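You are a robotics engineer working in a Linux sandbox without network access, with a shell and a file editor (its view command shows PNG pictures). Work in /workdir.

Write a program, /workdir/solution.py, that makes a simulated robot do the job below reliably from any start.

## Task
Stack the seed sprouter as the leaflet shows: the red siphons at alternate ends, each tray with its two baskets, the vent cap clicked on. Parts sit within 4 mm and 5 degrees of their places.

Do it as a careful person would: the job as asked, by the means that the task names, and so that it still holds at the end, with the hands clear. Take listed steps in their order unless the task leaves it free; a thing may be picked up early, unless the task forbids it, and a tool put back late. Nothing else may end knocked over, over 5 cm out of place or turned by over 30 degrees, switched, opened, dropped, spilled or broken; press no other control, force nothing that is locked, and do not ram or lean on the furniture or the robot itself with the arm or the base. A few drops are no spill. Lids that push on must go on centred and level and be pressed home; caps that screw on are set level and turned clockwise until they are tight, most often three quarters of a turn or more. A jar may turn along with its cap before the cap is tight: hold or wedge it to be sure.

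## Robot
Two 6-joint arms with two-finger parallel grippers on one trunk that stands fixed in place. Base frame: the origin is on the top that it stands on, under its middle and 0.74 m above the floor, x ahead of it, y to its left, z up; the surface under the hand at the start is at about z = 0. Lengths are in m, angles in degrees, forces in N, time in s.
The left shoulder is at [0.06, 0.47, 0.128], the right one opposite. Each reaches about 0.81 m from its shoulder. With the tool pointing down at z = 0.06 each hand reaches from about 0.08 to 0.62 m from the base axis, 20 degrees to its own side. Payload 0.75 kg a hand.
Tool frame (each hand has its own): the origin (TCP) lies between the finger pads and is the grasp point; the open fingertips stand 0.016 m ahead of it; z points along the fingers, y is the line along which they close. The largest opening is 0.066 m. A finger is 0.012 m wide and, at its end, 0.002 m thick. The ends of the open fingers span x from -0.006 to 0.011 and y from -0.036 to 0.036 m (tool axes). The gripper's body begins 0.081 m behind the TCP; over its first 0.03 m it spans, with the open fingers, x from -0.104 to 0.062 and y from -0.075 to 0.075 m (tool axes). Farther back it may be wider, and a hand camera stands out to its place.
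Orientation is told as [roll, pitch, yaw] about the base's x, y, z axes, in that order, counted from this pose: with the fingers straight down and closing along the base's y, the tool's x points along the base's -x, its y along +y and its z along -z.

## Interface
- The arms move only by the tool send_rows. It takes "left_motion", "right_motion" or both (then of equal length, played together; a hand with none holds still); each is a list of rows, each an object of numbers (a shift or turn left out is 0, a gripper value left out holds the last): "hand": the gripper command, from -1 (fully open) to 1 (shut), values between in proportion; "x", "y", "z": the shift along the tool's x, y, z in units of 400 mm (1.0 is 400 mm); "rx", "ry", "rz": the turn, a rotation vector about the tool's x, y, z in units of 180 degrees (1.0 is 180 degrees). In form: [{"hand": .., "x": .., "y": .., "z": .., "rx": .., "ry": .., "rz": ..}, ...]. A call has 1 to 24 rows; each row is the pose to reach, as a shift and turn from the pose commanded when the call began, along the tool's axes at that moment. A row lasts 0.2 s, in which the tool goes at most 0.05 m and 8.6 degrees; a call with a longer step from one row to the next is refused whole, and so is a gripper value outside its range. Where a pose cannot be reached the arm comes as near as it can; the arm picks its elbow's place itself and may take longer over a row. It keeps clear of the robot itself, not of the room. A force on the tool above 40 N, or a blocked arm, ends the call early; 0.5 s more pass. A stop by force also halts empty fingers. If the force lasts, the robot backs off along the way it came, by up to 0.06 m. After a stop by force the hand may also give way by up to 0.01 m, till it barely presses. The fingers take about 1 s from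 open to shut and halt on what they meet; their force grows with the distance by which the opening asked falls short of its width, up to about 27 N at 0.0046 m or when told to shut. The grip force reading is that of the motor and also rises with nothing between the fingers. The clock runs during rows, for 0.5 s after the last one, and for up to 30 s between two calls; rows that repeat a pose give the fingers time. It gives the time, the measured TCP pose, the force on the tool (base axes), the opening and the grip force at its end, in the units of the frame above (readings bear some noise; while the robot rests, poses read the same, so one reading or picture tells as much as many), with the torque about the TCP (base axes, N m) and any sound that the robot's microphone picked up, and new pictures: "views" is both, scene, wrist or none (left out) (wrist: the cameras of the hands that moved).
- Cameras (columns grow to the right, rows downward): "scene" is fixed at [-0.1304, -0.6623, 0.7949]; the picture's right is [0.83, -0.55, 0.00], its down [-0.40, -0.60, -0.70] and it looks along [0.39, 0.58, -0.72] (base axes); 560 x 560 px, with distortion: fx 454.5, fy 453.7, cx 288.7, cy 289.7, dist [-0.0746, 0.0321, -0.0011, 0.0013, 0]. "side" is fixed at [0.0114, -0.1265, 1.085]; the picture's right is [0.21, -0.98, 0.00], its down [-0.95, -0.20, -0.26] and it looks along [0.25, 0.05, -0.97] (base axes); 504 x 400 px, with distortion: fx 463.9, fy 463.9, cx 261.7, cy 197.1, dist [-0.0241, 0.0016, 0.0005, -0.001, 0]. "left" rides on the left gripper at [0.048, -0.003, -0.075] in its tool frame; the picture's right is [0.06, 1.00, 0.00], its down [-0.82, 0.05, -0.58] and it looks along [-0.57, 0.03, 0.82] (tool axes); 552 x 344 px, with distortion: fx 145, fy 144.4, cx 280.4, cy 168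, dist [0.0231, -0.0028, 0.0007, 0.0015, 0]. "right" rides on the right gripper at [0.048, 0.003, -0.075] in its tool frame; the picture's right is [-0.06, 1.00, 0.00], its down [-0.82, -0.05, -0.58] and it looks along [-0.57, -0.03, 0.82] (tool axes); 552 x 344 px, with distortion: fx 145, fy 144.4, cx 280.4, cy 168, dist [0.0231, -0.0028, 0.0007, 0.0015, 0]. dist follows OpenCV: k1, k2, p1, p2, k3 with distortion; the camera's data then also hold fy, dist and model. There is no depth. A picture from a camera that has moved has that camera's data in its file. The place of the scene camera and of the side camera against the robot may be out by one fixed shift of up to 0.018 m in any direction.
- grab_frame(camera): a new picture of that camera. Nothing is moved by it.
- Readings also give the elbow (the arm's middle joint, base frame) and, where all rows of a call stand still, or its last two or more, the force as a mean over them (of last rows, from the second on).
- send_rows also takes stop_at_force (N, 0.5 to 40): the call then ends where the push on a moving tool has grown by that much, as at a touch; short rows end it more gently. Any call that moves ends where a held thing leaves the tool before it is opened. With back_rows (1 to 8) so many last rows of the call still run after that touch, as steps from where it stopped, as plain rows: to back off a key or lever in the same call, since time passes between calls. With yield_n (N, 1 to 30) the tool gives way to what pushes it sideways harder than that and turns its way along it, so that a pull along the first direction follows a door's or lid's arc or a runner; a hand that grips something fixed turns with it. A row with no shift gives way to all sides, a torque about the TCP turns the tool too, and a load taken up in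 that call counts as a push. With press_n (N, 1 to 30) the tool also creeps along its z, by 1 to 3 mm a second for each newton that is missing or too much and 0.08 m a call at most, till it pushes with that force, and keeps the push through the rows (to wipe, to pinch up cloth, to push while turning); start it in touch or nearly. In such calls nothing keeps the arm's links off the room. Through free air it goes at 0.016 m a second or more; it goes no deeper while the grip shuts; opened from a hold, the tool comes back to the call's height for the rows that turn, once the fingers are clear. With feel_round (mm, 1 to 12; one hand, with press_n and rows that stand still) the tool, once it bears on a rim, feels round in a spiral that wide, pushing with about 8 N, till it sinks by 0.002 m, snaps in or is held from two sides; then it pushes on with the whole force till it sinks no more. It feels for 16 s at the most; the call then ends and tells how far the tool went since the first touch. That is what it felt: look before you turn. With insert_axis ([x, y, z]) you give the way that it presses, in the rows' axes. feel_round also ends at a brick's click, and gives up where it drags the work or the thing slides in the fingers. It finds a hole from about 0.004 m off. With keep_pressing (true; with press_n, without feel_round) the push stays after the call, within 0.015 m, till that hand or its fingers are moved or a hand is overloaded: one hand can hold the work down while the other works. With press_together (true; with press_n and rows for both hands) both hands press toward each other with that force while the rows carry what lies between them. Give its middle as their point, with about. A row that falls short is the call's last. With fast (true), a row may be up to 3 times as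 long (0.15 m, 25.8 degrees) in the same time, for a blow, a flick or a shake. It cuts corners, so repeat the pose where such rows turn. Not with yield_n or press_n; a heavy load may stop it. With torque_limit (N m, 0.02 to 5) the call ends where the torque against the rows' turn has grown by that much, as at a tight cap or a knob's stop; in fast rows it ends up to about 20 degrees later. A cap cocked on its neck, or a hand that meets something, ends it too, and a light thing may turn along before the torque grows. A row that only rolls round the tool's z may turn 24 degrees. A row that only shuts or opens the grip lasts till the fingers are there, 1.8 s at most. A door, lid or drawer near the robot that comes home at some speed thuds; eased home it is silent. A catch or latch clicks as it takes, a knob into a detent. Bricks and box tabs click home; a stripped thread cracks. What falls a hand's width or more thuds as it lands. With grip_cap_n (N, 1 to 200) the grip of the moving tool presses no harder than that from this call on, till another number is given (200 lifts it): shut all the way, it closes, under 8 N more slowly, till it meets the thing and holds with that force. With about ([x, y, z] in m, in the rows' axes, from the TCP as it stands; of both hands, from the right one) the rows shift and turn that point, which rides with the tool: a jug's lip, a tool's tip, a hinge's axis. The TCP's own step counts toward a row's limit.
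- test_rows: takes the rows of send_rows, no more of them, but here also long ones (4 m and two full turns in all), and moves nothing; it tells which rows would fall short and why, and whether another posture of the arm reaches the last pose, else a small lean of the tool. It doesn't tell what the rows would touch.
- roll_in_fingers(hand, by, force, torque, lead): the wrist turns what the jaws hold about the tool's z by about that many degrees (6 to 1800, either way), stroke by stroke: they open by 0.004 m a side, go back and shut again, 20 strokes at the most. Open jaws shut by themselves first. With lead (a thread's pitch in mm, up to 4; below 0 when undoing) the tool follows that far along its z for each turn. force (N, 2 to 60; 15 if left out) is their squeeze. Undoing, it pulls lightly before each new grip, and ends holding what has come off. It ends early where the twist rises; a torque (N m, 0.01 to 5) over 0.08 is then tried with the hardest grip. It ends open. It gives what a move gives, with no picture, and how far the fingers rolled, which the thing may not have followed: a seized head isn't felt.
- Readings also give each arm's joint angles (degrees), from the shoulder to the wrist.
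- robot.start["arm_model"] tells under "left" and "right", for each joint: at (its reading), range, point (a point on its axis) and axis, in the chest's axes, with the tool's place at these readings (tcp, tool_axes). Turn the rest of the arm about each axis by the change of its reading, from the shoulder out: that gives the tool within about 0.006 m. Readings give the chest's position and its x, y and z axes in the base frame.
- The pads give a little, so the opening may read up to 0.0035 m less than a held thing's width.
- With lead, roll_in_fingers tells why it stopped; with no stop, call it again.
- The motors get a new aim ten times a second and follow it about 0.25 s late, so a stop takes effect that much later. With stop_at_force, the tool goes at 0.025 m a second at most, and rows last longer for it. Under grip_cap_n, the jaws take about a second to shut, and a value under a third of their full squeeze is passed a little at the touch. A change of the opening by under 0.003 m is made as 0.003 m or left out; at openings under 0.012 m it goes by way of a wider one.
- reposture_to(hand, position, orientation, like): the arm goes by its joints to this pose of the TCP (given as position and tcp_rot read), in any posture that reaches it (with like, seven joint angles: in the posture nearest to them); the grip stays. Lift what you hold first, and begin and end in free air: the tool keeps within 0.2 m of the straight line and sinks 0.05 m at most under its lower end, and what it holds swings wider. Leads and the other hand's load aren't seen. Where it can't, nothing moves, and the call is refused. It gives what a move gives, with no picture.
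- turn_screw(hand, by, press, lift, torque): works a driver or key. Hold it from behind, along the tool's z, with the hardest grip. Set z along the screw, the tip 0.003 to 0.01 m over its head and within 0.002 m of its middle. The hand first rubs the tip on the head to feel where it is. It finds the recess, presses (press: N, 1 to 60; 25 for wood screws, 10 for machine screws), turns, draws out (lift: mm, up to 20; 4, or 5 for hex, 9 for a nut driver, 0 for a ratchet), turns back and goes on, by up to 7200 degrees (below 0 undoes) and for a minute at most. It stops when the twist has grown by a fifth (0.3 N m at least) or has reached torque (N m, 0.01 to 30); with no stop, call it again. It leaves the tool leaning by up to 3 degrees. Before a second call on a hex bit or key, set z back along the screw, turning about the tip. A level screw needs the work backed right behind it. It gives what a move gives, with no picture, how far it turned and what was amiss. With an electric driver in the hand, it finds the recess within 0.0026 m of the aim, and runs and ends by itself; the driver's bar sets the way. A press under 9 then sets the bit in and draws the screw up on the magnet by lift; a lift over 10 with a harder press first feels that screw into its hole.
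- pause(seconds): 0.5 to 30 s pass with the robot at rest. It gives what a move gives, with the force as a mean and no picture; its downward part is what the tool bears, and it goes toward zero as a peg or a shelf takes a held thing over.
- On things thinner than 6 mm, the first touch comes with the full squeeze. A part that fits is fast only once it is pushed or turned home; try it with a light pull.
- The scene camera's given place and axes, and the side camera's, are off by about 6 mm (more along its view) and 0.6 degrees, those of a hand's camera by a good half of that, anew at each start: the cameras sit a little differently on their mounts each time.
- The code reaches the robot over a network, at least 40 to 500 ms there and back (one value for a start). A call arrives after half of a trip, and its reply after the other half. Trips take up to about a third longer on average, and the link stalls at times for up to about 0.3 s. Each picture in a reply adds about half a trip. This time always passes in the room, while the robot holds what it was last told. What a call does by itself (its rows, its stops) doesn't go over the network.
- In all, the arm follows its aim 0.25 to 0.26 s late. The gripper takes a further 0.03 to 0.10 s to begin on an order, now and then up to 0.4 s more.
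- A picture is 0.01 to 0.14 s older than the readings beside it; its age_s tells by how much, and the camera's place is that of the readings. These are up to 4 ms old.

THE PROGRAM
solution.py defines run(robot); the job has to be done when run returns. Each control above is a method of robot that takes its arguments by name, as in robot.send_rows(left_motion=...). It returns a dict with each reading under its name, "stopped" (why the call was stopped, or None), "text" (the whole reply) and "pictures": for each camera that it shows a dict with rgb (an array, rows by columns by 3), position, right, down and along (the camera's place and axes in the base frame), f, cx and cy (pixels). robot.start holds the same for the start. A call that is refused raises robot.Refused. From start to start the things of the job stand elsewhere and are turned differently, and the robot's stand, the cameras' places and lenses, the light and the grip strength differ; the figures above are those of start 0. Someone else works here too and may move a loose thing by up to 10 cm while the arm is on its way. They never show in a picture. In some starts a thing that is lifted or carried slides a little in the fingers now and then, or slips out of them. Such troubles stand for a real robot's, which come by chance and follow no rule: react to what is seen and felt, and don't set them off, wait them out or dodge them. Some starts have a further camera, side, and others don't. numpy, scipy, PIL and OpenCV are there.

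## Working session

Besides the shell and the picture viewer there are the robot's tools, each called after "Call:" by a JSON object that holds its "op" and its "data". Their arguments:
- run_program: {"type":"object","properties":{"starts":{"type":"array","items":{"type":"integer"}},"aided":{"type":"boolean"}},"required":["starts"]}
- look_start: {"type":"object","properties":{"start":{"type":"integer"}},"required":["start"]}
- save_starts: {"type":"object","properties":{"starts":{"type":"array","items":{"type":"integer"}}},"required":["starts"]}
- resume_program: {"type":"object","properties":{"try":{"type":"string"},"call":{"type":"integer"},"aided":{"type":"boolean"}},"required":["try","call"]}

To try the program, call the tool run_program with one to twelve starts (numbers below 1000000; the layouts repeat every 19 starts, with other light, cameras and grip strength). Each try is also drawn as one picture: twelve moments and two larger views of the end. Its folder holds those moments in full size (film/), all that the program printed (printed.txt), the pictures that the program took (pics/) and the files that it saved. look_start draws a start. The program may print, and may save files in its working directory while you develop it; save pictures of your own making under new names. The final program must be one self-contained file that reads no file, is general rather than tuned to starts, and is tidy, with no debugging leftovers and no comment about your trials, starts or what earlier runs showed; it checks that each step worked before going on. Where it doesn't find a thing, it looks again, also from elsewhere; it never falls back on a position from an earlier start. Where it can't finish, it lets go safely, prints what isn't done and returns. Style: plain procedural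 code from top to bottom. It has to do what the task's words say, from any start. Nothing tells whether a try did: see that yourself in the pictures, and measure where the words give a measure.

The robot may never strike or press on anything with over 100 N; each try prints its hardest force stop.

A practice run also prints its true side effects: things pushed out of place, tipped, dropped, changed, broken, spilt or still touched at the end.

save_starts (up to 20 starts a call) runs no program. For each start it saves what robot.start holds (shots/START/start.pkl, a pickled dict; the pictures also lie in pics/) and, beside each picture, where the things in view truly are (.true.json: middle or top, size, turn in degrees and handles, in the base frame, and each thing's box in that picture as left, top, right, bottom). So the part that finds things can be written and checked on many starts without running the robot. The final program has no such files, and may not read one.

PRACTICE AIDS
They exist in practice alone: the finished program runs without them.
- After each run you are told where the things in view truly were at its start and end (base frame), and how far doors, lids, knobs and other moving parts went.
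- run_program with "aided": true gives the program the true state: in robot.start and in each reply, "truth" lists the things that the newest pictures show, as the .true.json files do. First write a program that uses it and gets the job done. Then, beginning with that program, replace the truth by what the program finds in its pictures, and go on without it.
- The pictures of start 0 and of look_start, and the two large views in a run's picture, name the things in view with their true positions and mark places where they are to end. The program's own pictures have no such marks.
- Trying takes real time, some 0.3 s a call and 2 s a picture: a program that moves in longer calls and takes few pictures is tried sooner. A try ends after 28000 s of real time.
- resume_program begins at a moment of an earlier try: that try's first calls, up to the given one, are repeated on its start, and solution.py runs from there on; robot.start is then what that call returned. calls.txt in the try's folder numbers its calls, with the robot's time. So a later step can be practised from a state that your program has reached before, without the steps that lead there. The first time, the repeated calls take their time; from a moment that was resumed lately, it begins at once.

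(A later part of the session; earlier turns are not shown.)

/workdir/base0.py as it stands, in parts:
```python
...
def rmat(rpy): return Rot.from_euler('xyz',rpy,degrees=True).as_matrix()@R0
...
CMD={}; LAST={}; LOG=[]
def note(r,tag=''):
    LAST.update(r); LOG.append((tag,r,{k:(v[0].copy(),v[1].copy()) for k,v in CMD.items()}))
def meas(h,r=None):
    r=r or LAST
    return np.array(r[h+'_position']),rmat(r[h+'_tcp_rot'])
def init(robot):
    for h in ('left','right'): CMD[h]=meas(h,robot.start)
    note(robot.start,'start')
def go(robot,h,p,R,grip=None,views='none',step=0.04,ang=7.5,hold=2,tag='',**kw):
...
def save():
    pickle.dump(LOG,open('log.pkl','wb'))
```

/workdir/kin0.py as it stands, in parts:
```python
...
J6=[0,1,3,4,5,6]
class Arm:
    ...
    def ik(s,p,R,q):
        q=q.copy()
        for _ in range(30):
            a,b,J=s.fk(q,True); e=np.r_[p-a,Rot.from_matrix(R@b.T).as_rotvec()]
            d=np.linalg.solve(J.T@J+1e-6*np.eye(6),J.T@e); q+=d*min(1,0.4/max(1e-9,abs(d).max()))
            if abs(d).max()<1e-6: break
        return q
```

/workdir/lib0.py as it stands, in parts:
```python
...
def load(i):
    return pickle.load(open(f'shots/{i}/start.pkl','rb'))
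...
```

Call:
{"op": "run_program", "data": {"starts": [0,1]}}

```text
start 0: the program ran to its end; ended at 226 s after 152 calls; force stops 0; side effects: none; picture: runs/005_start0/film.png
truly, at the start (base frame, m): sprouter dish middle [0.23, -0.02, 0.026], turned -90.0 degrees; sprouter tray middle [0.09, 0.227, 0.023], turned 34.0 degrees; siphon cap middle [0.133, 0.076, 0.015], turned -96.0 degrees; green seed basket middle [0.446, 0.252, 0.015], turned 113.0 degrees; green seed basket middle [0.44, 0.113, 0.015], turned -90.0 degrees; sprouter tray middle [0.07, -0.303, 0.023], turned 175.0 degrees; siphon cap middle [0.126, 0.028, 0.015], turned 156.0 degrees; orange seed basket middle [0.373, 0.011, 0.015], turned -99.0 degrees; orange seed basket middle [0.393, -0.085, 0.015], turned -122.0 degrees; sprouter tray middle [0.293, 0.247, 0.023], turned -90.0 degrees; siphon cap middle [0.126, -0.032, 0.015], turned 75.0 degrees; purple seed basket middle [0.353, -0.195, 0.015], turned 6.0 degrees; purple seed basket middle [0.361, -0.308, 0.015], turned -1.0 degrees; sprouter lid middle [0.244, -0.275, 0.014], turned -83.0 degrees; vent cap middle [0.093, -0.136, 0.011], turned 72.0 degrees; sprouter leaflet middle [0.554, -0.29, 0.133], turned -90.0 degrees
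truly, at the end (base frame, m): sprouter dish middle [0.23, -0.02, 0.026], turned -90.0 degrees; sprouter tray middle [0.09, 0.227, 0.023], turned 34.0 degrees; siphon cap middle [0.133, 0.076, 0.015], turned -96.0 degrees; green seed basket middle [0.446, 0.252, 0.015], turned 113.0 degrees; green seed basket middle [0.44, 0.113, 0.015], turned -90.0 degrees; sprouter tray middle [0.07, -0.303, 0.023], turned 175.0 degrees; siphon cap middle [0.126, 0.028, 0.015], turned 156.0 degrees; orange seed basket middle [0.373, 0.011, 0.015], turned -99.0 degrees; orange seed basket middle [0.393, -0.085, 0.015], turned -122.0 degrees; sprouter tray middle [0.293, 0.247, 0.023], turned -90.0 degrees; siphon cap middle [0.126, -0.032, 0.015], turned 75.0 degrees; purple seed basket middle [0.353, -0.195, 0.015], turned 6.0 degrees; purple seed basket middle [0.361, -0.308, 0.015], turned -1.0 degrees; sprouter lid middle [0.244, -0.275, 0.014], turned -83.0 degrees; vent cap middle [0.093, -0.136, 0.011], turned 72.0 degrees; sprouter leaflet middle [0.554, -0.29, 0.133], turned -90.0 degrees
idth: 0.0659
right_gripper_force: 0.1
right_joint angles: [49.2, -8.9, 0.0, 116.7, 0.1, 73.9, 49.0]
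right_elbow: [0.0681, -0.4608, 0.4341]
chest position: [-0.0001, -0.0001, 0.1281]
chest axes: [[1.0, 0.0, 0.0], [0.0, 1.0, 0.0], [0.0, 0.0, 1.0]]
far left t 180.3 cmd [0.2 0.3 0.3] [10.  0. 40.] err [-0.2 -2.4 -6.8] [ 1.7  1.1 -0.4] F [0.6, -2.1, -4.4] w 0.0659 None
far left t 183.6 cmd [0.35 0.3  0.2 ] [  0.  10. -40.] err [-3.4  0.5 -3.2] [0.6 1.  0.2] F [-8.1, 4.2, -2.8] w 0.0659 None
back left t 185.9 cmd [0.3  0.12 0.15] [-0. -0. -0.] err [-0.5  4.  -5.7] [ 1.1  0.8 -0.2] F [-4.7, 8.2, -1.8] w 0.0659 None
far right t 188.2 cmd [ 0.2 -0.3  0.3] [10.  0. 40.] err [ 2.6 -0.5 -7.9] [-1.3  1.4 -0.3] F [0.2, 2.3, -6.5] w 0.0659 None
far right t 191.6 cmd [ 0.35 -0.3   0.2 ] [ -0.  10. -40.] err [-3.9 -1.2 -2.9] [-0.5  0.9  0.4] F [-8.7, -3.5, -3.9] w 0.0659 None
back right t 193.9 cmd [ 0.25 -0.25  0.15] [ 0. -0. -0.] err [-1.  -2.1 -8.3] [-1.4  1.3 -0.4] F [6.7, 7.1, 1.0] w 0.0659 None
far left t 196.4 cmd [0.2 0.3 0.3] [10.  0. 40.] err [ 3.3 -2.6 -6.6] [ 1.4  0.9 -0.4] F [-0.6, -2.3, -3.0] w 0.0659 None
far left t 199.8 cmd [0.35 0.3  0.2 ] [  0.  10. -40.] err [-2.8  2.4 -3.7] [0.4 0.7 0.1] F [-7.3, 2.2, -2.3] w 0.0659 None
back left t 202.1 cmd [0.3  0.12 0.15] [-0.  0.  0.] err [-1.5  3.7 -4.7] [1.1 0.6 0.1] F [-5.3, 8.3, -2.0] w 0.0659 None
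far right t 204.4 cmd [ 0.2 -0.3  0.3] [10.  0. 40.] err [ 0.9  1.  -9.6] [-1.5  1.2 -0.3] F [1.1, 0.6, -5.8] w 0.0659 None
far right t 207.7 cmd [ 0.35 -0.3   0.2 ] [ -0.  10. -40.] err [-4.8 -1.9 -5.3] [-0.5  0.7  0.3] F [-9.3, -3.5, -2.4] w 0.0659 None
back right t 210.0 cmd [ 0.25 -0.25  0.15] [ 0. -0. -0.] err [-0.7  0.  -9.1] [-1.3  1.  -0.4] F [7.5, 7.7, 2.0] w 0.0659 None
far left t 212.5 cmd [0.2 0.3 0.3] [10.  0. 40.] err [ 2.5 -3.9 -7.5] [ 1.3  0.8 -0.4] F [2.2, -3.6, -0.9] w 0.0659 None
far left t 215.8 cmd [0.35 0.3  0.2 ] [  0.  10. -40.] err [-1.5  2.2 -3.8] [0.5 0.8 0. ] F [-7.1, 3.9, -2.2] w 0.0659 None
back left t 218.1 cmd [0.3  0.12 0.15] [-0.  0. -0.] err [-1.4  7.  -6.1] [1.  0.8 0.1] F [-5.7, 8.1, -1.7] w 0.0659 None
far right t 220.4 cmd [ 0.2 -0.3  0.3] [10.  0. 40.] err [ 1.4  1.  -9.2] [-1.2  1.2 -0.4] F [2.1, 1.1, -6.0] w 0.0659 None
far right t 223.7 cmd [ 0.35 -0.3   0.2 ] [ -0.  10. -40.] err [-3.7 -1.8 -4. ] [-0.4  0.7  0.3] F [-5.6, -2.2, -1.6] w 0.0659 None
back right t 226.0 cmd [ 0.25 -0.25  0.15] [ 0. -0. -0.] err [ 0.6 -0.2 -9. ] [-1.2  1.3 -0.5] F [5.9, 6.0, 1.2] w 0.0659 None

start 1: the program ran to its end; ended at 216 s after 152 calls; force stops 0; side effects: none; picture: runs/005_start1/film.png
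truly, at the start (base frame, m): sprouter dish middle [0.287, 0.059, 0.026], turned -86.0 degrees; sprouter tray middle [0.061, 0.228, 0.023], turned 1.0 degrees; siphon cap middle [0.077, 0.055, 0.015], turned -165.0 degrees; green seed basket middle [0.441, 0.353, 0.015], turned 114.0 degrees; green seed basket middle [0.399, 0.193, 0.015], turned -174.0 degrees; sprouter tray middle [0.069, -0.216, 0.023], turned 59.0 degrees; siphon cap middle [0.169, 0.138, 0.015], turned -90.0 degrees; orange seed basket middle [0.532, 0.079, 0.015], turned 38.0 degrees; orange seed basket middle [0.419, -0.008, 0.015], turned 29.0 degrees; sprouter tray middle [0.249, 0.285, 0.023], turned -90.0 degrees; siphon cap middle [0.084, -0.014, 0.015], turned 115.0 degrees; purple seed basket middle [0.444, -0.145, 0.015], turned -33.0 degrees; purple seed basket middle [0.45, -0.283, 0.015], turned -17.0 degrees; sprouter lid middle [0.321, -0.166, 0.014], turned 86.0 degrees; vent cap middle [0.206, -0.101, 0.011], turned 1.0 degrees; sprouter leaflet middle [0.604, -0.24, 0.133], turned -90.0 degrees
truly, at the end (base frame, m): sprouter dish middle [0.287, 0.059, 0.026], turned -86.0 degrees; sprouter tray middle [0.061, 0.228, 0.023], turned 1.0 degrees; siphon cap middle [0.077, 0.055, 0.015], turned -165.0 degrees; green seed basket middle [0.441, 0.353, 0.015], turned 114.0 degrees; green seed basket middle [0.399, 0.193, 0.015], turned -174.0 degrees; sprouter tray middle [0.069, -0.216, 0.023], turned 59.0 degrees; siphon cap middle [0.169, 0.138, 0.015], turned -90.0 degrees; orange seed basket middle [0.532, 0.079, 0.015], turned 38.0 degrees; orange seed basket middle [0.419, -0.008, 0.015], turned 29.0 degrees; sprouter tray middle [0.249, 0.285, 0.023], turned -90.0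 degrees; siphon cap middle [0.084, -0.014, 0.015], turned 115.0 degrees; purple seed basket middle [0.444, -0.145, 0.015], turned -33.0 degrees; purple seed basket middle [0.45, -0.283, 0.015], turned -17.0 degrees; sprouter lid middle [0.321, -0.166, 0.014], turned 86.0 degrees; vent cap middle [0.206, -0.101, 0.011], turned 1.0 degrees; sprouter leaflet middle [0.604, -0.24, 0.133], turned -90.0 degrees
 -0.02]
right_width: 0.066
right_gripper_force: 0.2
right_joint angles: [49.4, -8.9, 0.0, 116.7, -0.1, 74.2, 49.3]
right_elbow: [0.0679, -0.4611, 0.434]
chest position: [0.0001, -0.0001, 0.1281]
chest axes: [[1.0, 0.0, 0.0], [0.0, 1.0, 0.0], [0.0, 0.0, 1.0]]
far left t 171.3 cmd [0.2 0.3 0.3] [10.  0. 40.] err [ 1.4 -2.4 -7.1] [ 1.5  1.1 -0.5] F [1.2, -2.0, -5.2] w 0.066 None
far left t 174.5 cmd [0.35 0.3  0.2 ] [ -0.  10. -40.] err [-4.   0.5 -4.2] [0.6 1.  0.2] F [-7.7, 4.5, -3.0] w 0.066 None
back left t 176.8 cmd [0.3  0.12 0.15] [-0. -0. -0.] err [ 0.7  6.5 -4.4] [ 0.7  0.7 -0.2] F [-6.7, 8.8, -1.9] w 0.066 None
far right t 179.0 cmd [ 0.2 -0.3  0.3] [10.  0. 40.] err [ 0.  -0.9 -9.3] [-1.5  1.  -0.2] F [0.2, 0.9, -5.9] w 0.066 None
far right t 182.3 cmd [ 0.35 -0.3   0.2 ] [  0.  10. -40.] err [-4.3  0.2 -4. ] [-0.6  0.8  0.4] F [-8.0, -3.7, -2.6] w 0.066 None
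back right t 184.6 cmd [ 0.25 -0.25  0.15] [ 0. -0.  0.] err [ 0.9 -0.3 -9. ] [-1.3  1.  -0.2] F [6.3, 7.2, 1.3] w 0.066 None
far left t 187.1 cmd [0.2 0.3 0.3] [10.  0. 40.] err [-0.5 -4.  -3.2] [ 1.4  1.  -0.4] F [0.7, -2.3, -3.5] w 0.066 None
far left t 190.3 cmd [0.35 0.3  0.2 ] [ -0.  10. -40.] err [-3.4  1.3 -3.6] [0.5 0.8 0. ] F [-8.9, 4.1, -3.4] w 0.066 None
back left t 192.6 cmd [0.3  0.12 0.15] [-0. -0. -0.] err [ 1.3  3.5 -4.5] [0.9 0.6 0.1] F [-6.2, 9.6, -0.9] w 0.066 None
far right t 194.8 cmd [ 0.2 -0.3  0.3] [10.  0. 40.] err [ 1.7  1.4 -4.9] [-1.4  1.2 -0.1] F [0.5, 1.7, -5.8] w 0.066 None
far right t 198.1 cmd [ 0.35 -0.3   0.2 ] [  0.  10. -40.] err [-4.9 -1.7 -4.3] [-0.6  0.7  0.4] F [-8.1, -4.0, -2.9] w 0.066 None
back right t 200.3 cmd [ 0.25 -0.25  0.15] [ 0. -0.  0.] err [-0.5 -2.4 -6.9] [-1.3  1.3 -0.3] F [7.6, 6.9, 1.3] w 0.066 None
far left t 202.7 cmd [0.2 0.3 0.3] [10.  0. 40.] err [ 4.1  0.1 -6.8] [ 1.4  1.  -0.4] F [2.2, -3.9, -2.6] w 0.066 None
far left t 206.0 cmd [0.35 0.3  0.2 ] [ -0.  10. -40.] err [-4.8  2.  -4.4] [0.4 0.8 0.3] F [-9.0, 4.6, -3.0] w 0.066 None
back left t 208.2 cmd [0.3  0.12 0.15] [-0. -0. -0.] err [-2.5  3.6 -6.8] [ 0.8  0.6 -0. ] F [-6.1, 9.5, -2.8] w 0.066 None
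far right t 210.4 cmd [ 0.2 -0.3  0.3] [10.  0. 40.] err [  0.2   0.1 -11.2] [-1.3  1.3 -0.2] F [0.5, 1.4, -5.4] w 0.066 None
far right t 213.7 cmd [ 0.35 -0.3   0.2 ] [  0.  10. -40.] err [-3.9 -2.4 -4.2] [-0.5  0.8  0.4] F [-7.9, -3.9, -3.0] w 0.066 None
back right t 215.9 cmd [ 0.25 -0.25  0.15] [ 0. -0.  0.] err [-0.4 -0.9 -8.6] [-1.1  1.  -0.2] F [6.3, 6.8, 2.0] w 0.066 None
```

```bash
cd /workdir; head -3 runs/005_start0/printed.txt | cut -c1-600; cat > plot0.py <<'E'
import numpy as np, cv2
def panel(series,w=420,h=300,title='',line=True):
    im=np.full((h,w,3),255,np.uint8)
    X=np.concatenate([np.asarray(s[0],float) for s in series]); Y=np.concatenate([np.asarray(s[1],float) for s in series])
    x0,x1,y0,y1=X.min(),X.max()+1e-9,Y.min(),Y.max()+1e-9
    f=lambda x,y:(int(40+(x-x0)/(x1-x0)*(w-50)),int(h-20-(y-y0)/(y1-y0)*(h-45)))
    cols=[(200,0,0),(0,0,220),(0,150,0),(0,140,220),(160,0,160),(90,90,90)]
    if y0<0<y1: cv2.line(im,f(x0,0),f(x1,0),(200,200,200))
    if x0<0<x1: cv2.line(im,f(0,y0),f(0,y1),(200,200,200))
    for k,(x,y) in enumerate(series):
        P=[f(a,b) for a,b in zip(x,y)]
        for i,p in enumerate(P):
            cv2.circle(im,p,2,cols[k%6],-1)
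            if line and i: cv2.line(im,P[i-1],p,cols[k%6])
    for t,p in ((title,(40,14)),(f'{y1:.2f}',(0,30)),(f'{y0:.2f}',(0,h-20)),(f'{x0:.2f}',(40,h-4)),(f'{x1:.2f}',(w-50,h-4))): cv2.putText(im,t,p,0,0.42,(0,0,0))
    return im
def grid(ims,c,out='tmp/a.png'):
    ims=list(ims)
    while len(ims)%c: ims.append(ims[0]*0+255)
    cv2.imwrite(out,np.vstack([np.hstack(ims[i:i+c]) for i in range(0,len(ims),c)]))
E
python3 -c "
from kin0 import *; from base0 import *; from plot0 import *
np.set_printoptions(precision=2,suppress=True,linewidth=200)
D={}
for s in (0,1):
  L=pickle.load(open(f'runs/005_start{s}/log.pkl','rb')); st=L[0][1]
  for h in ['left','right']:
    A=Arm(st,h); o=[]
    for tag,r,c in L:
        qr=np.radians(np.array(r[h+'_joint angles'])[J6]); p,R=meas(h,r)
        o.append((tag,np.degrees(A.ik(p,R,qr)),np.degrees(A.ik(*c[h],qr))))
    D[s,h]=o
ims=[]
for j in range(6):
    S=[]
    for k,o in D.items():
        qc=np.array([x[2][j] for x in o if x[0]=='ramp']); q=np.array([x[1][j] for x in o if x[0]=='ramp']); S.append((qc-qc[-1],qc-q))
    ims.append(panel(S,title=f'j{j} lag vs cmd'))
for j in range(6):
    S=[]
    for k,o in D.items():
        ii=[i for i,x in enumerate(o) if x[0].startswith('rnd')]
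        S.append(([o[i][2][j]-o[i-1][1][j] for i in ii],[o[i][1][j]-o[i-1][1][j] for i in ii]))
    ims.append(panel(S,title=f'j{j} move vs cmd-q',line=False))
grid(ims,3)
for x in D[0,'left'][:6]: print(x[0],x[2]-x[1])
"
```

```text
{'stopped': None, 'text': 'left hand would fall short: row 1 (row 1: joint 5 at its end (1 is at the shoulder); short by 0.466 m and 0.0 degrees; no clear posture reaches the last pose from here)', 'left hand would fall short': 'row 1 (row 1: joint 5 at its end (1 is at the shoulder); short by 0.466 m and 0.0 degrees; no clear posture reaches the last pose from here)', 'pictures': {}}
{'stopped': None, 'text': 'every row is in reach', 'every row is in reach': '', 'pictures': {}}
t: 1.6
start [0. 0. 0. 0. 0. 0.]
rep [ 0.14 -0.1   0.1   0.03 -0.23  0.04]
rep [ 0.02 -0.14 -0.15  0.09 -0.02  0.  ]
pause [ 0.02 -0.21 -0.14  0.06 -0.09  0.01]
pause [-0.03 -0.25 -0.31  0.12  0.03 -0.05]
ramp [ 0.2  -0.55 -0.04  0.15 -0.22  0.32]
```

View /workdir/tmp/a.png

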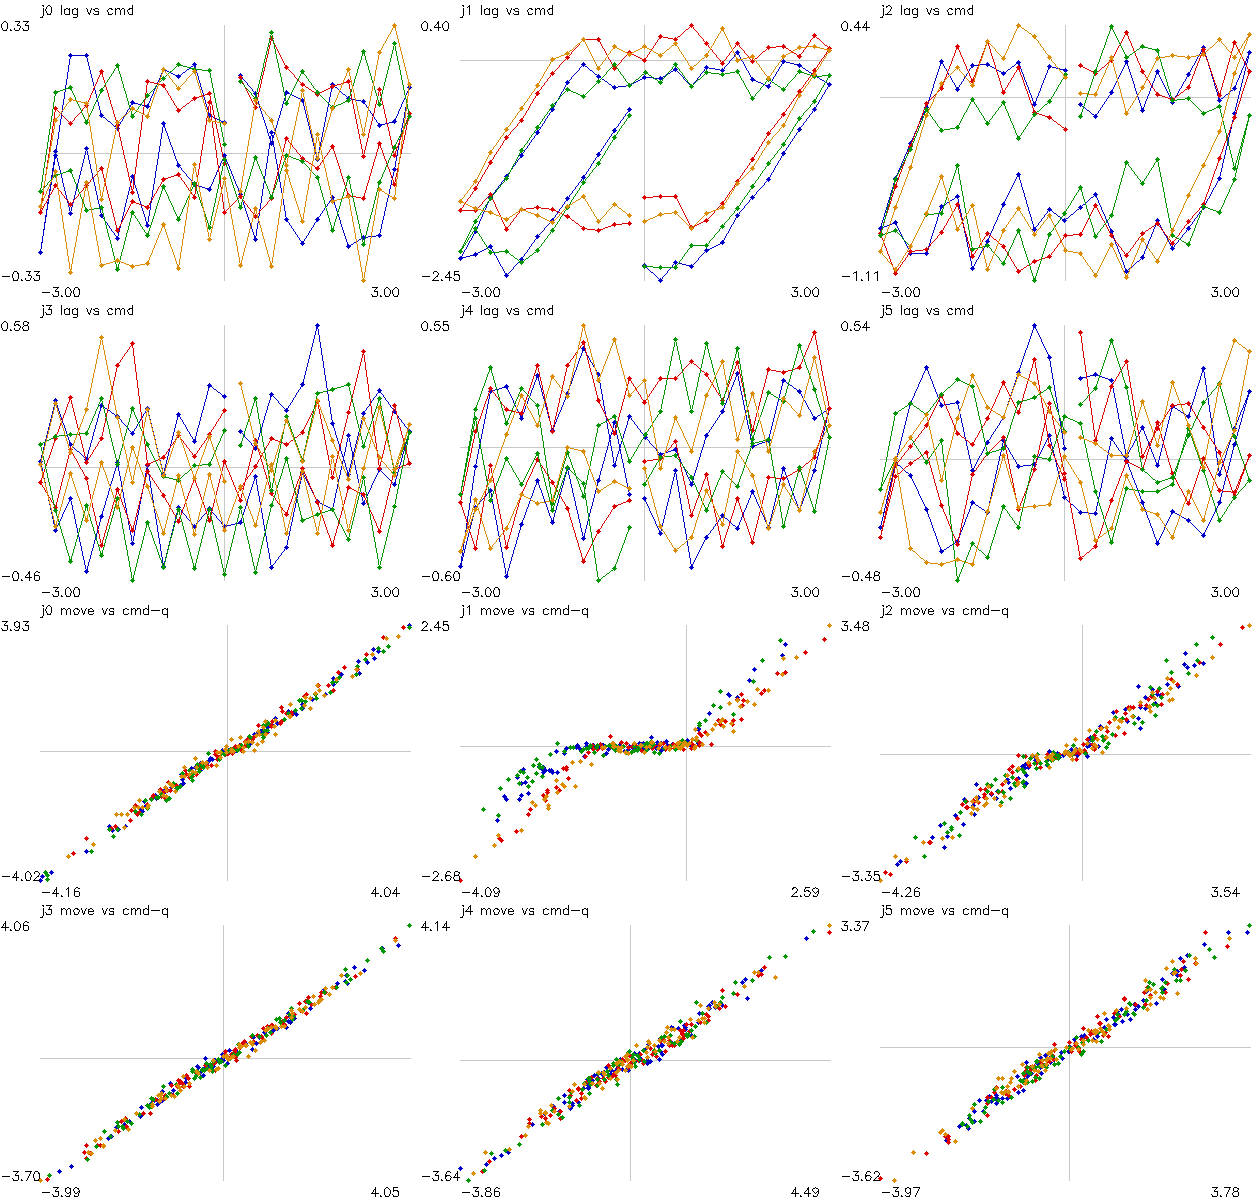

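```bash
cd /workdir; cat >> base0.py <<'E'
import builtins
def print(*a,**k):
    with open('dbg.txt','a') as f: builtins.print(*a,file=f,**k)
def settle(robot,h,p,R,n=4,tol=0.001,**kw):
    p=np.array(p,float)
    for i in range(n):
        pm,Rm=meas(h)
        if np.linalg.norm(pm-p)<tol: break
        go(robot,h,CMD[h][0]+(p-pm),R@Rm.T@CMD[h][1],hold=0,tag='settle')
def snap(robot,cam,tag):
    r=robot.grab_frame(camera=cam); LOG.append((tag,{**LAST,**r},{k:(v[0].copy(),v[1].copy()) for k,v in CMD.items()})); return r
def grip(robot,h,g,tag='grip',**kw):
    r=robot.send_rows(**{h+'_motion':[{'hand':g}]},**kw); note(r,tag); print(tag,r[h+'_width'],r[h+'_gripper_force'],r[h+'_force'],r['stopped']); return r
E
cat > ex3.py <<'E'
def run(robot):
    init(robot)
    for h,p in (('left',[0.32,0.27,0.12]),('right',[0.25,-0.2,0.2])):
        r=robot.reposture_to(hand=h,position=p,orientation=[0,0,0]); CMD[h]=(np.array(p),rmat([0,0,0])); note(r,'rep')
    for i in range(10):
        note(robot.pause(seconds=0.5 if i<5 else 3),'pause'); print('pause',LAST['t'],LAST['left_position'],LAST['left_tcp_rot'],LAST['left_force'])
        r=snap(robot,'left','still')
    print(r.keys(),r['text'])
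    for i in range(10):
        note(robot.send_rows(left_motion=[{}],views='wrist'),'zero'); print('zero',LAST['t'],LAST['left_position'],LAST['left_tcp_rot'],LAST['left_force'])
    R=rmat([0,0,0])
    go(robot,'left',[0.293,0.27,0.08],R,grip=0); settle(robot,'left',[0.293,0.27,0.07],R); snap(robot,'left','pre')
    go(robot,'left',[0.293,0.27,0.03],R); settle(robot,'left',[0.293,0.27,0.03],R); snap(robot,'left','at')
    grip(robot,'left',1,views='wrist')
    go(robot,'left',[0.293,0.27,0.1],R,views='both',tag='lifted')
    go(robot,'left',[0.293,0.12,0.22],R,views='both',tag='lifted')
    go(robot,'right',[0.293,-0.12,0.15],rmat([0,0,90]),views='wrist',tag='side')
    go(robot,'right',[0.293,-0.06,0.13],rmat([50,0,0])@rmat([0,0,0]).T@rmat([0,0,90]),views='wrist',tag='side')
    go(robot,'right',[0.293,-0.02,0.17],rmat([50,0,0])@rmat([0,0,0]).T@rmat([0,0,90]),views='wrist',tag='side')
    go(robot,'right',[0.293,-0.04,0.15],rmat([70,0,0])@rmat([0,0,0]).T@rmat([0,0,90]),views='wrist',tag='side')
    go(robot,'right',[0.25,-0.25,0.2],R)
    for z in (0.16,0.13,0.11):
        go(robot,'left',[0.23,0.003,z],R); settle(robot,'left',[0.23,0.003,z],R); snap(robot,'left','over')
    save()
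E
cat base0.py kin0.py ex3.py > solution.py
```

```text
(no output)
```

Call:
{"op": "run_program", "data": {"starts": [0], "aided": true}}

```text
start 0: the program ran to its end; ended at 81 s after 63 calls; force stops 0; side effects: wj tier2 is still touched; picture: runs/006_start0/film.png
truly, at the start (base frame, m): sprouter dish middle [0.23, -0.02, 0.026], turned -90.0 degrees; sprouter tray middle [0.09, 0.227, 0.023], turned 34.0 degrees; siphon cap middle [0.133, 0.076, 0.015], turned -96.0 degrees; green seed basket middle [0.446, 0.252, 0.015], turned 113.0 degrees; green seed basket middle [0.44, 0.113, 0.015], turned -90.0 degrees; sprouter tray middle [0.07, -0.303, 0.023], turned 175.0 degrees; siphon cap middle [0.126, 0.028, 0.015], turned 156.0 degrees; orange seed basket middle [0.373, 0.011, 0.015], turned -99.0 degrees; orange seed basket middle [0.393, -0.085, 0.015], turned -122.0 degrees; sprouter tray middle [0.293, 0.247, 0.023], turned -90.0 degrees; siphon cap middle [0.126, -0.032, 0.015], turned 75.0 degrees; purple seed basket middle [0.353, -0.195, 0.015], turned 6.0 degrees; purple seed basket middle [0.361, -0.308, 0.015], turned -1.0 degrees; sprouter lid middle [0.244, -0.275, 0.014], turned -83.0 degrees; vent cap middle [0.093, -0.136, 0.011], turned 72.0 degrees; sprouter leaflet middle [0.554, -0.29, 0.133], turned -90.0 degrees
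truly, at the end (base frame, m): sprouter dish middle [0.23, -0.02, 0.026], turned -90.0 degrees; sprouter tray middle [0.09, 0.227, 0.023], turned 34.0 degrees; siphon cap middle [0.133, 0.076, 0.015], turned -96.0 degrees; green seed basket middle [0.446, 0.252, 0.015], turned 113.0 degrees; green seed basket middle [0.44, 0.113, 0.015], turned -90.0 degrees; sprouter tray middle [0.07, -0.303, 0.023], turned 175.0 degrees; siphon cap middle [0.126, 0.028, 0.015], turned 156.0 degrees; orange seed basket middle [0.373, 0.011, 0.015], turned -99.0 degrees; orange seed basket middle [0.393, -0.085, 0.015], turned -122.0 degrees; sprouter tray middle [0.228, -0.023, 0.103], turned -89.0 degrees; siphon cap middle [0.126, -0.032, 0.015], turned 75.0 degrees; purple seed basket middle [0.353, -0.195, 0.015], turned 6.0 degrees; purple seed basket middle [0.361, -0.308, 0.015], turned -1.0 degrees; sprouter lid middle [0.244, -0.275, 0.014], turned -83.0 degrees; vent cap middle [0.093, -0.136, 0.011], turned 72.0 degrees; sprouter leaflet middle [0.554, -0.29, 0.133], turned -90.0 degrees
```

```bash
cd /workdir; grep -v settle runs/006_start0/dbg.txt | cut -c1-200; cat > dump.py <<'E'
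import sys,pickle,cv2,numpy as np
# dump.py run cols scale crop cam tagprefixes...
run,cols,sc,crop,cam=sys.argv[1],int(sys.argv[2]),float(sys.argv[3]),sys.argv[4],sys.argv[5]
L=pickle.load(open(run+'/log.pkl','rb')); ims=[]
for i,(tag,r,c) in enumerate(L):
    if (tag in sys.argv[6:] or str(i) in sys.argv[6:]) and cam in r['pictures']:
        im=r['pictures'][cam]['rgb'][...,::-1]
        if crop!='-':
            x0,y0,x1,y1=map(int,crop.split(',')); im=im[y0:y1,x0:x1]
        im=cv2.resize(im,None,fx=sc,fy=sc,interpolation=cv2.INTER_CUBIC); cv2.putText(im,f'{i} {tag}',(5,15),0,0.5,(0,255,255)); ims.append(im)
while len(ims)%cols: ims.append(ims[0]*0)
cv2.imwrite('tmp/a.png',np.vstack([np.hstack(ims[i:i+cols]) for i in range(0,len(ims),cols)]))
E
python3 dump.py runs/006_start0 2 1.7 0,0,552,250 right side; cp tmp/a.png tmp/b.png; python3 dump.py runs/006_start0 2 1.6 0,0,552,230 left at grip lifted over pre
```

```text
pause 4.7 [0.3189, 0.2702, 0.1108] [1.0, 1.3, 0.2] [7.2, -5.9, -0.2]
pause 6.2 [0.3186, 0.2704, 0.1109] [1.0, 1.3, 0.2] [4.6, -4.6, 0.2]
pause 7.7 [0.3185, 0.2705, 0.1109] [1.0, 1.3, 0.2] [6.1, -4.2, 0.0]
pause 9.2 [0.3185, 0.2706, 0.1109] [1.0, 1.3, 0.2] [4.2, -3.9, -0.1]
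pause 10.7 [0.3184, 0.2707, 0.1109] [1.0, 1.3, 0.2] [4.4, -2.5, -0.6]
pause 14.6 [0.3183, 0.2708, 0.1111] [0.9, 1.3, 0.2] [3.5, -3.6, -1.4]
pause 18.7 [0.3182, 0.2709, 0.1114] [0.9, 1.2, 0.2] [3.3, -3.1, -0.9]
pause 22.6 [0.3183, 0.2709, 0.1113] [0.8, 1.2, 0.3] [2.2, -1.3, -0.8]
pause 26.6 [0.3183, 0.2709, 0.1116] [0.8, 1.1, 0.3] [2.5, -2.5, -1.5]
pause 30.6 [0.3184, 0.2709, 0.1122] [0.8, 1.1, 0.3] [2.7, -1.2, -0.9]
dict_keys(['stopped', 'text', 'taken', 'truth', 'pictures']) taken
zero 31.8 [0.3184, 0.2709, 0.1123] [0.8, 1.1, 0.3] [1.9, -1.3, -0.4]
zero 32.8 [0.3184, 0.2709, 0.1123] [0.7, 1.1, 0.3] [1.5, -1.8, -0.9]
zero 33.8 [0.3184, 0.2709, 0.1124] [0.7, 1.1, 0.3] [2.5, -1.8, -0.1]
zero 34.8 [0.3184, 0.2709, 0.1124] [0.7, 1.1, 0.3] [1.6, -1.7, -1.6]
zero 35.8 [0.3184, 0.2709, 0.1125] [0.7, 1.1, 0.3] [1.5, -2.0, -0.4]
zero 36.8 [0.3184, 0.2709, 0.1126] [0.7, 1.1, 0.3] [1.3, -2.3, -0.4]
zero 37.8 [0.3184, 0.2709, 0.1126] [0.7, 1.0, 0.3] [2.3, -1.5, -1.2]
zero 38.8 [0.3184, 0.2709, 0.1127] [0.7, 1.0, 0.3] [1.2, -1.1, -0.5]
zero 39.8 [0.3184, 0.2709, 0.1127] [0.7, 1.0, 0.3] [2.2, -1.2, -0.8]
zero 40.8 [0.3183, 0.2708, 0.1127] [0.7, 1.0, 0.3] [2.4, -1.6, -0.6]
 left t 42.4 cmd [0.293 0.27  0.08 ] [0. 0. 0.] err [ 0.6  0.8 -5.3] [ 0.7  0.8 -0. ] F [6.2, -3.2, 0.6] w 0.033 None
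 left t 45.1 cmd [0.293 0.27  0.03 ] [0. 0. 0.] err [0.9 0.3 0.1] [ 0.1 -0.1  0. ] F [0.8, -1.4, 4.4] w 0.033 None
grip 0.0054 26.9 [-0.5, 0.1, 5.6] None
lifted left t 48.3 cmd [0.293 0.27  0.1  ] [0. 0. 0.] err [ -3.    2.6 -12.2] [ 1.6  1.7 -0. ] F [1.0, 0.9, -7.5] w 0.0051 None
lifted left t 50.6 cmd [0.293 0.12  0.22 ] [0. 0. 0.] err [ 0.5  2.5 -7.4] [ 0.9  0.5 -0.1] F [-5.6, 9.6, -6.5] w 0.0051 None
side right t 54.3 cmd [ 0.293 -0.12   0.15 ] [ 0.  0. 90.] err [-1.6 -3.2 -4.9] [-0.9  0.4 -0.4] F [-6.0, -8.9, -1.1] w 0.0659 None
side right t 56.9 cmd [ 0.293 -0.06   0.13 ] [  0. -50.  90.] err [-1.8  1.  -7.8] [-0.9  0.8  0.6] F [3.9, 4.1, 1.1] w 0.0659 None
side right t 58.5 cmd [ 0.293 -0.02   0.17 ] [  0. -50.  90.] err [-1.2 -3.3 -6.2] [-0.7  0.4  0.2] F [-6.7, -7.8, -2.0] w 0.0659 None
side right t 60.3 cmd [ 0.293 -0.04   0.15 ] [  0. -70.  90.] err [-0.5  0.8 -1.1] [-0.6 -0.2 -0.1] F [0.8, 1.4, 4.5] w 0.0659 None
 right t 64.5 cmd [ 0.25 -0.25  0.2 ] [0. 0. 0.] err [-1.3 -1.4 -3.9] [-0.4  0.4  0.4] F [-6.2, -5.9, -5.0] w 0.0659 None
 left t 66.4 cmd [0.23  0.003 0.16 ] [0. 0. 0.] err [-0.7  3.9 -8.4] [ 1.4  0.4 -0.1] F [-4.1, 13.7, -3.7] w 0.0051 None
 left t 71.9 cmd [0.23  0.003 0.13 ] [-0.  0.  0.] err [ 0.1  1.3 -3.1] [ 0.5 -0.  -0.1] F [0.8, -1.3, 3.1] w 0.0051 None
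 left t 77.1 cmd [0.23  0.003 0.11 ] [ 0.  0. -0.] err [ 0.4  0.8 -3.9] [0.6 0.  0.2] F [2.3, -1.8, 3.7] w 0.0051 None
```

View /workdir/tmp/a.png

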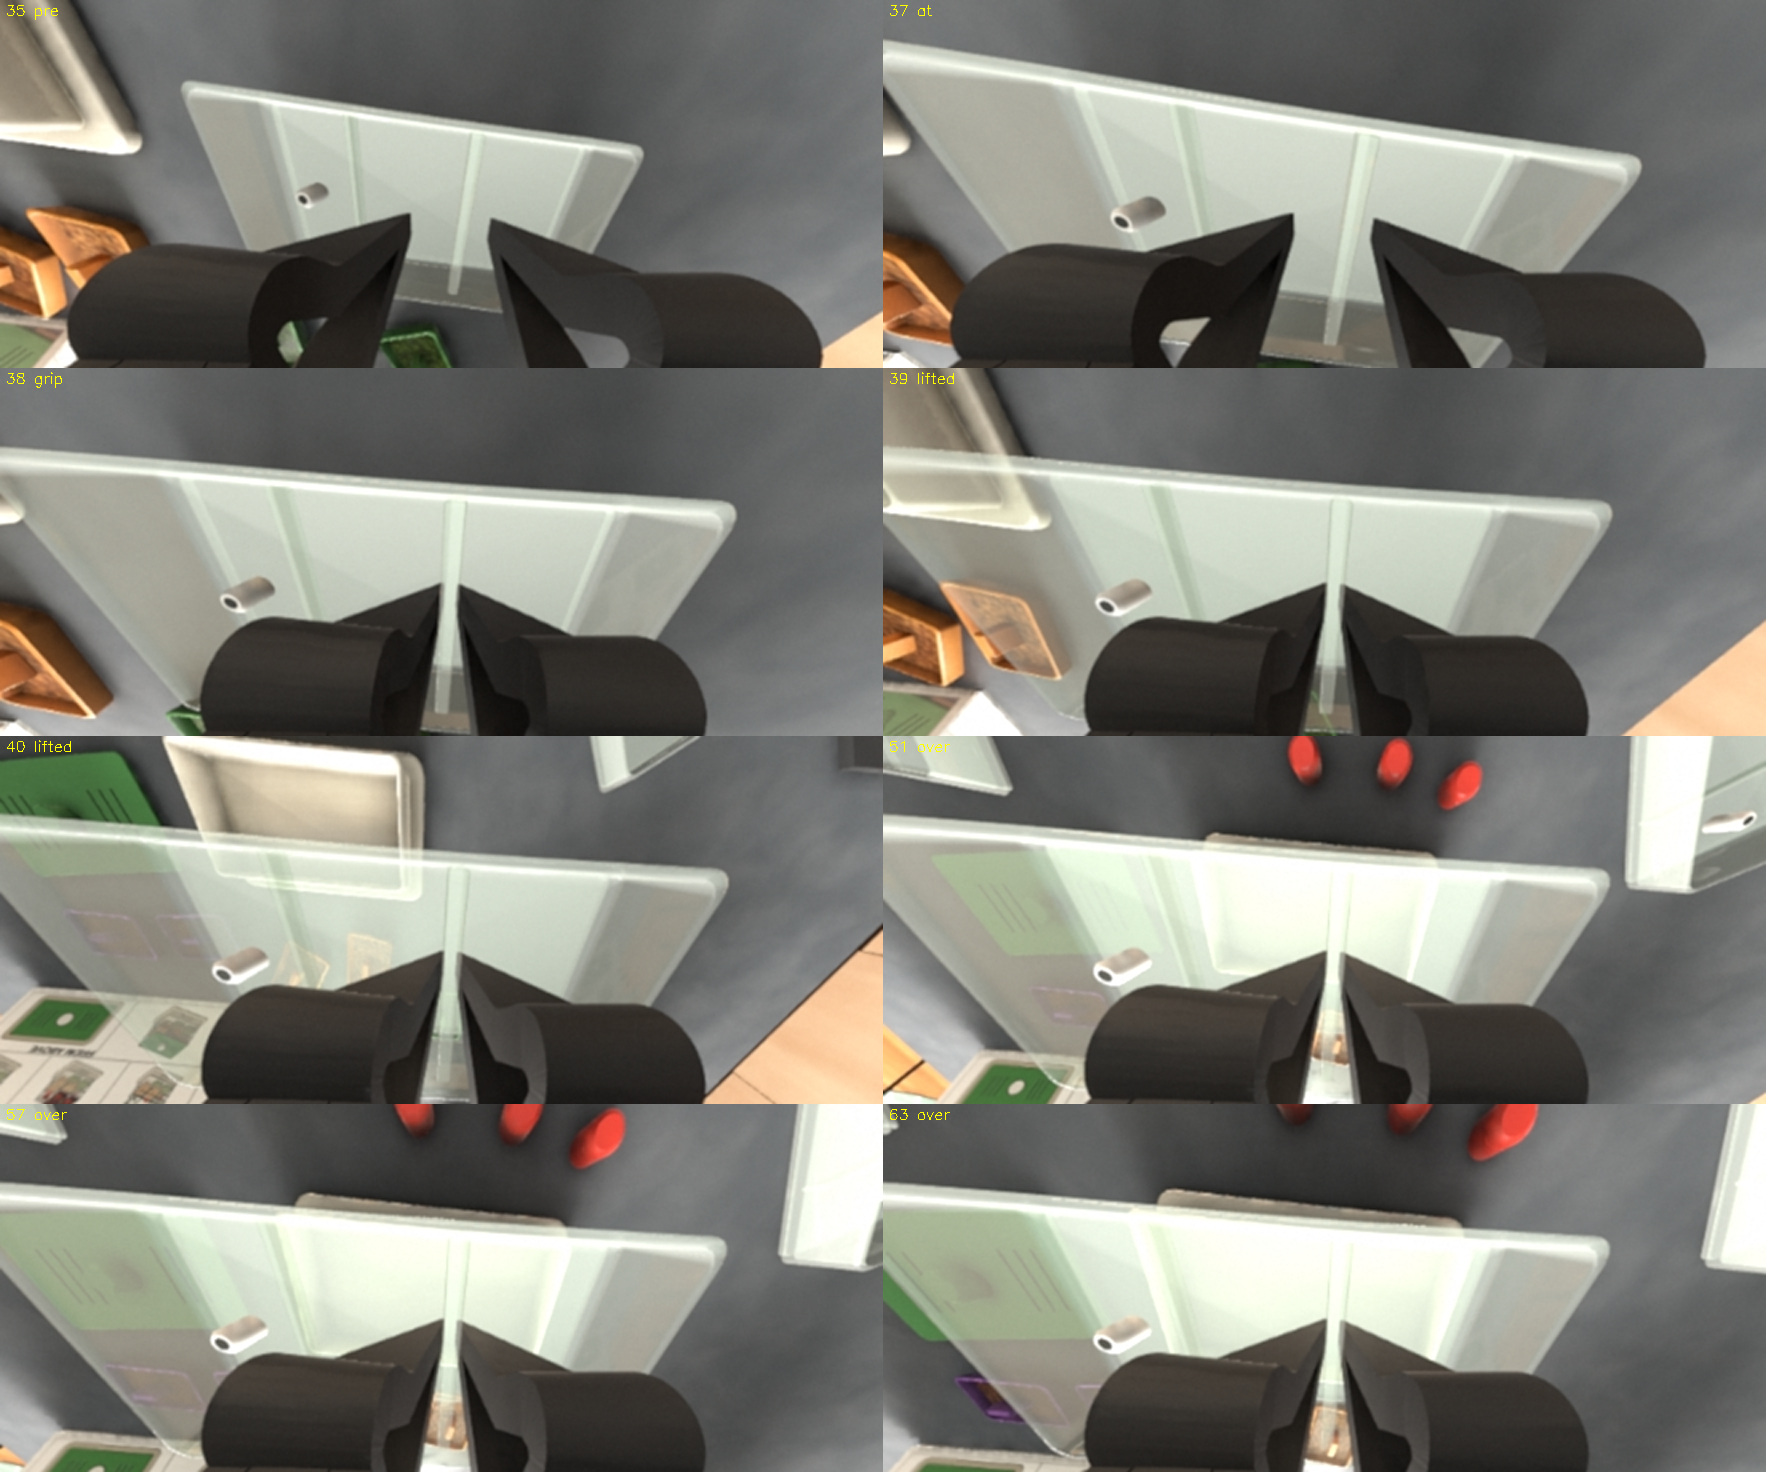

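View /workdir/tmp/b.png

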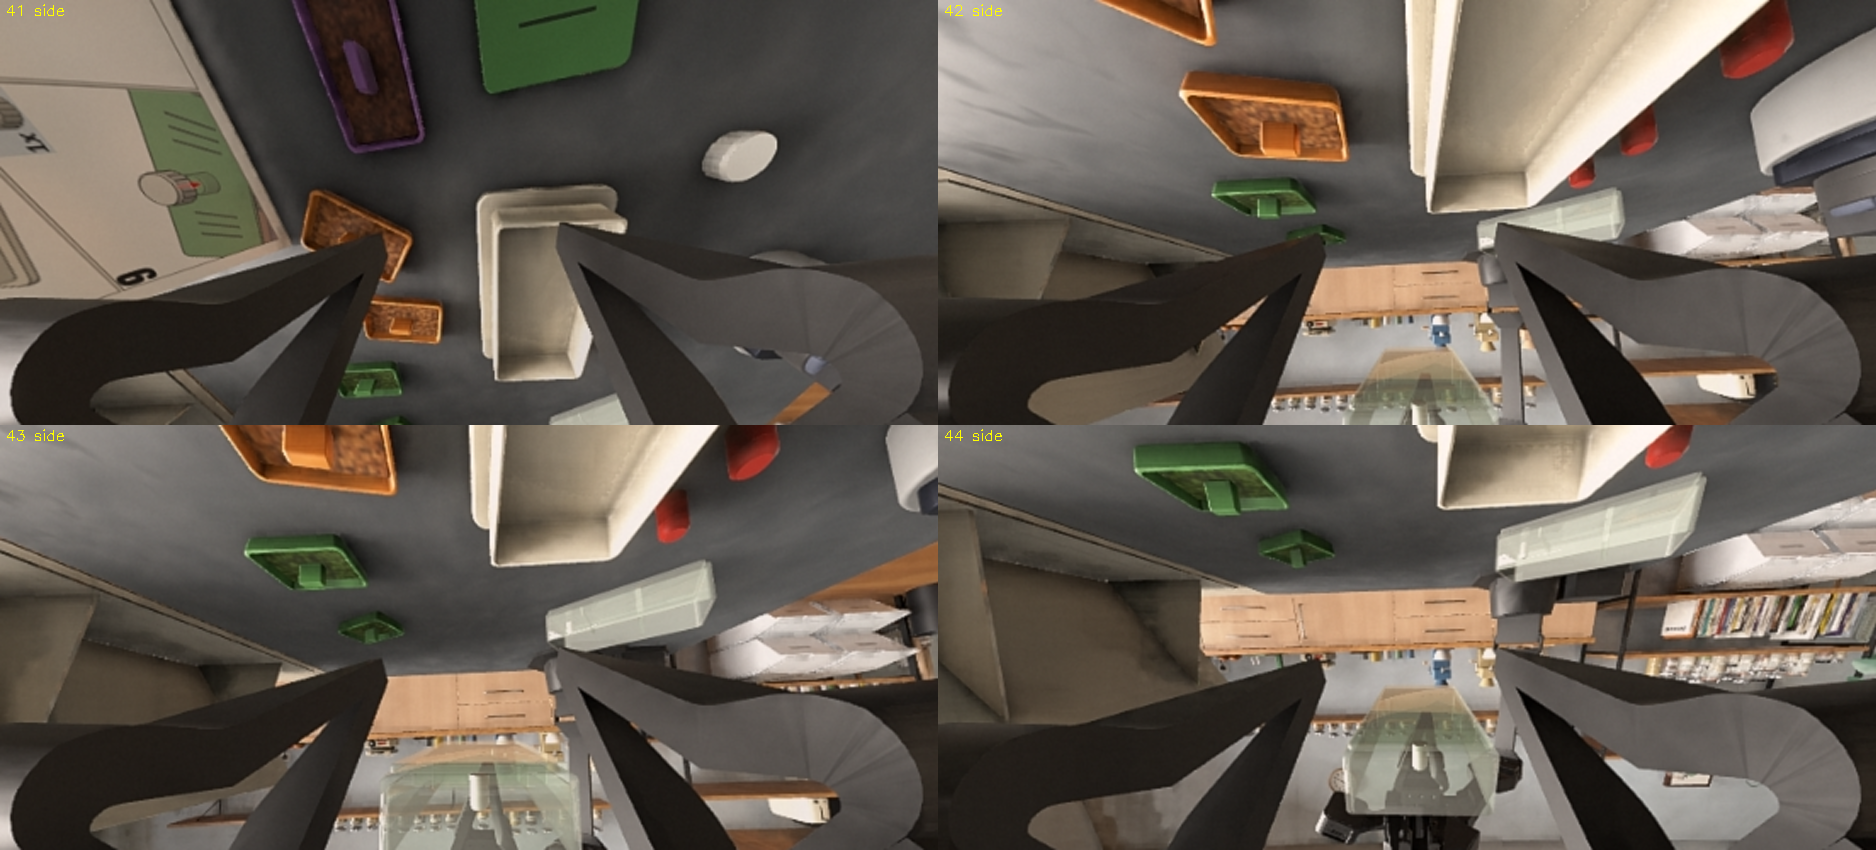

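```bash
cd /workdir; python3 dump.py runs/006_start0 2 6 205,140,355,300 right 43 44
```

```text
(no output)
```

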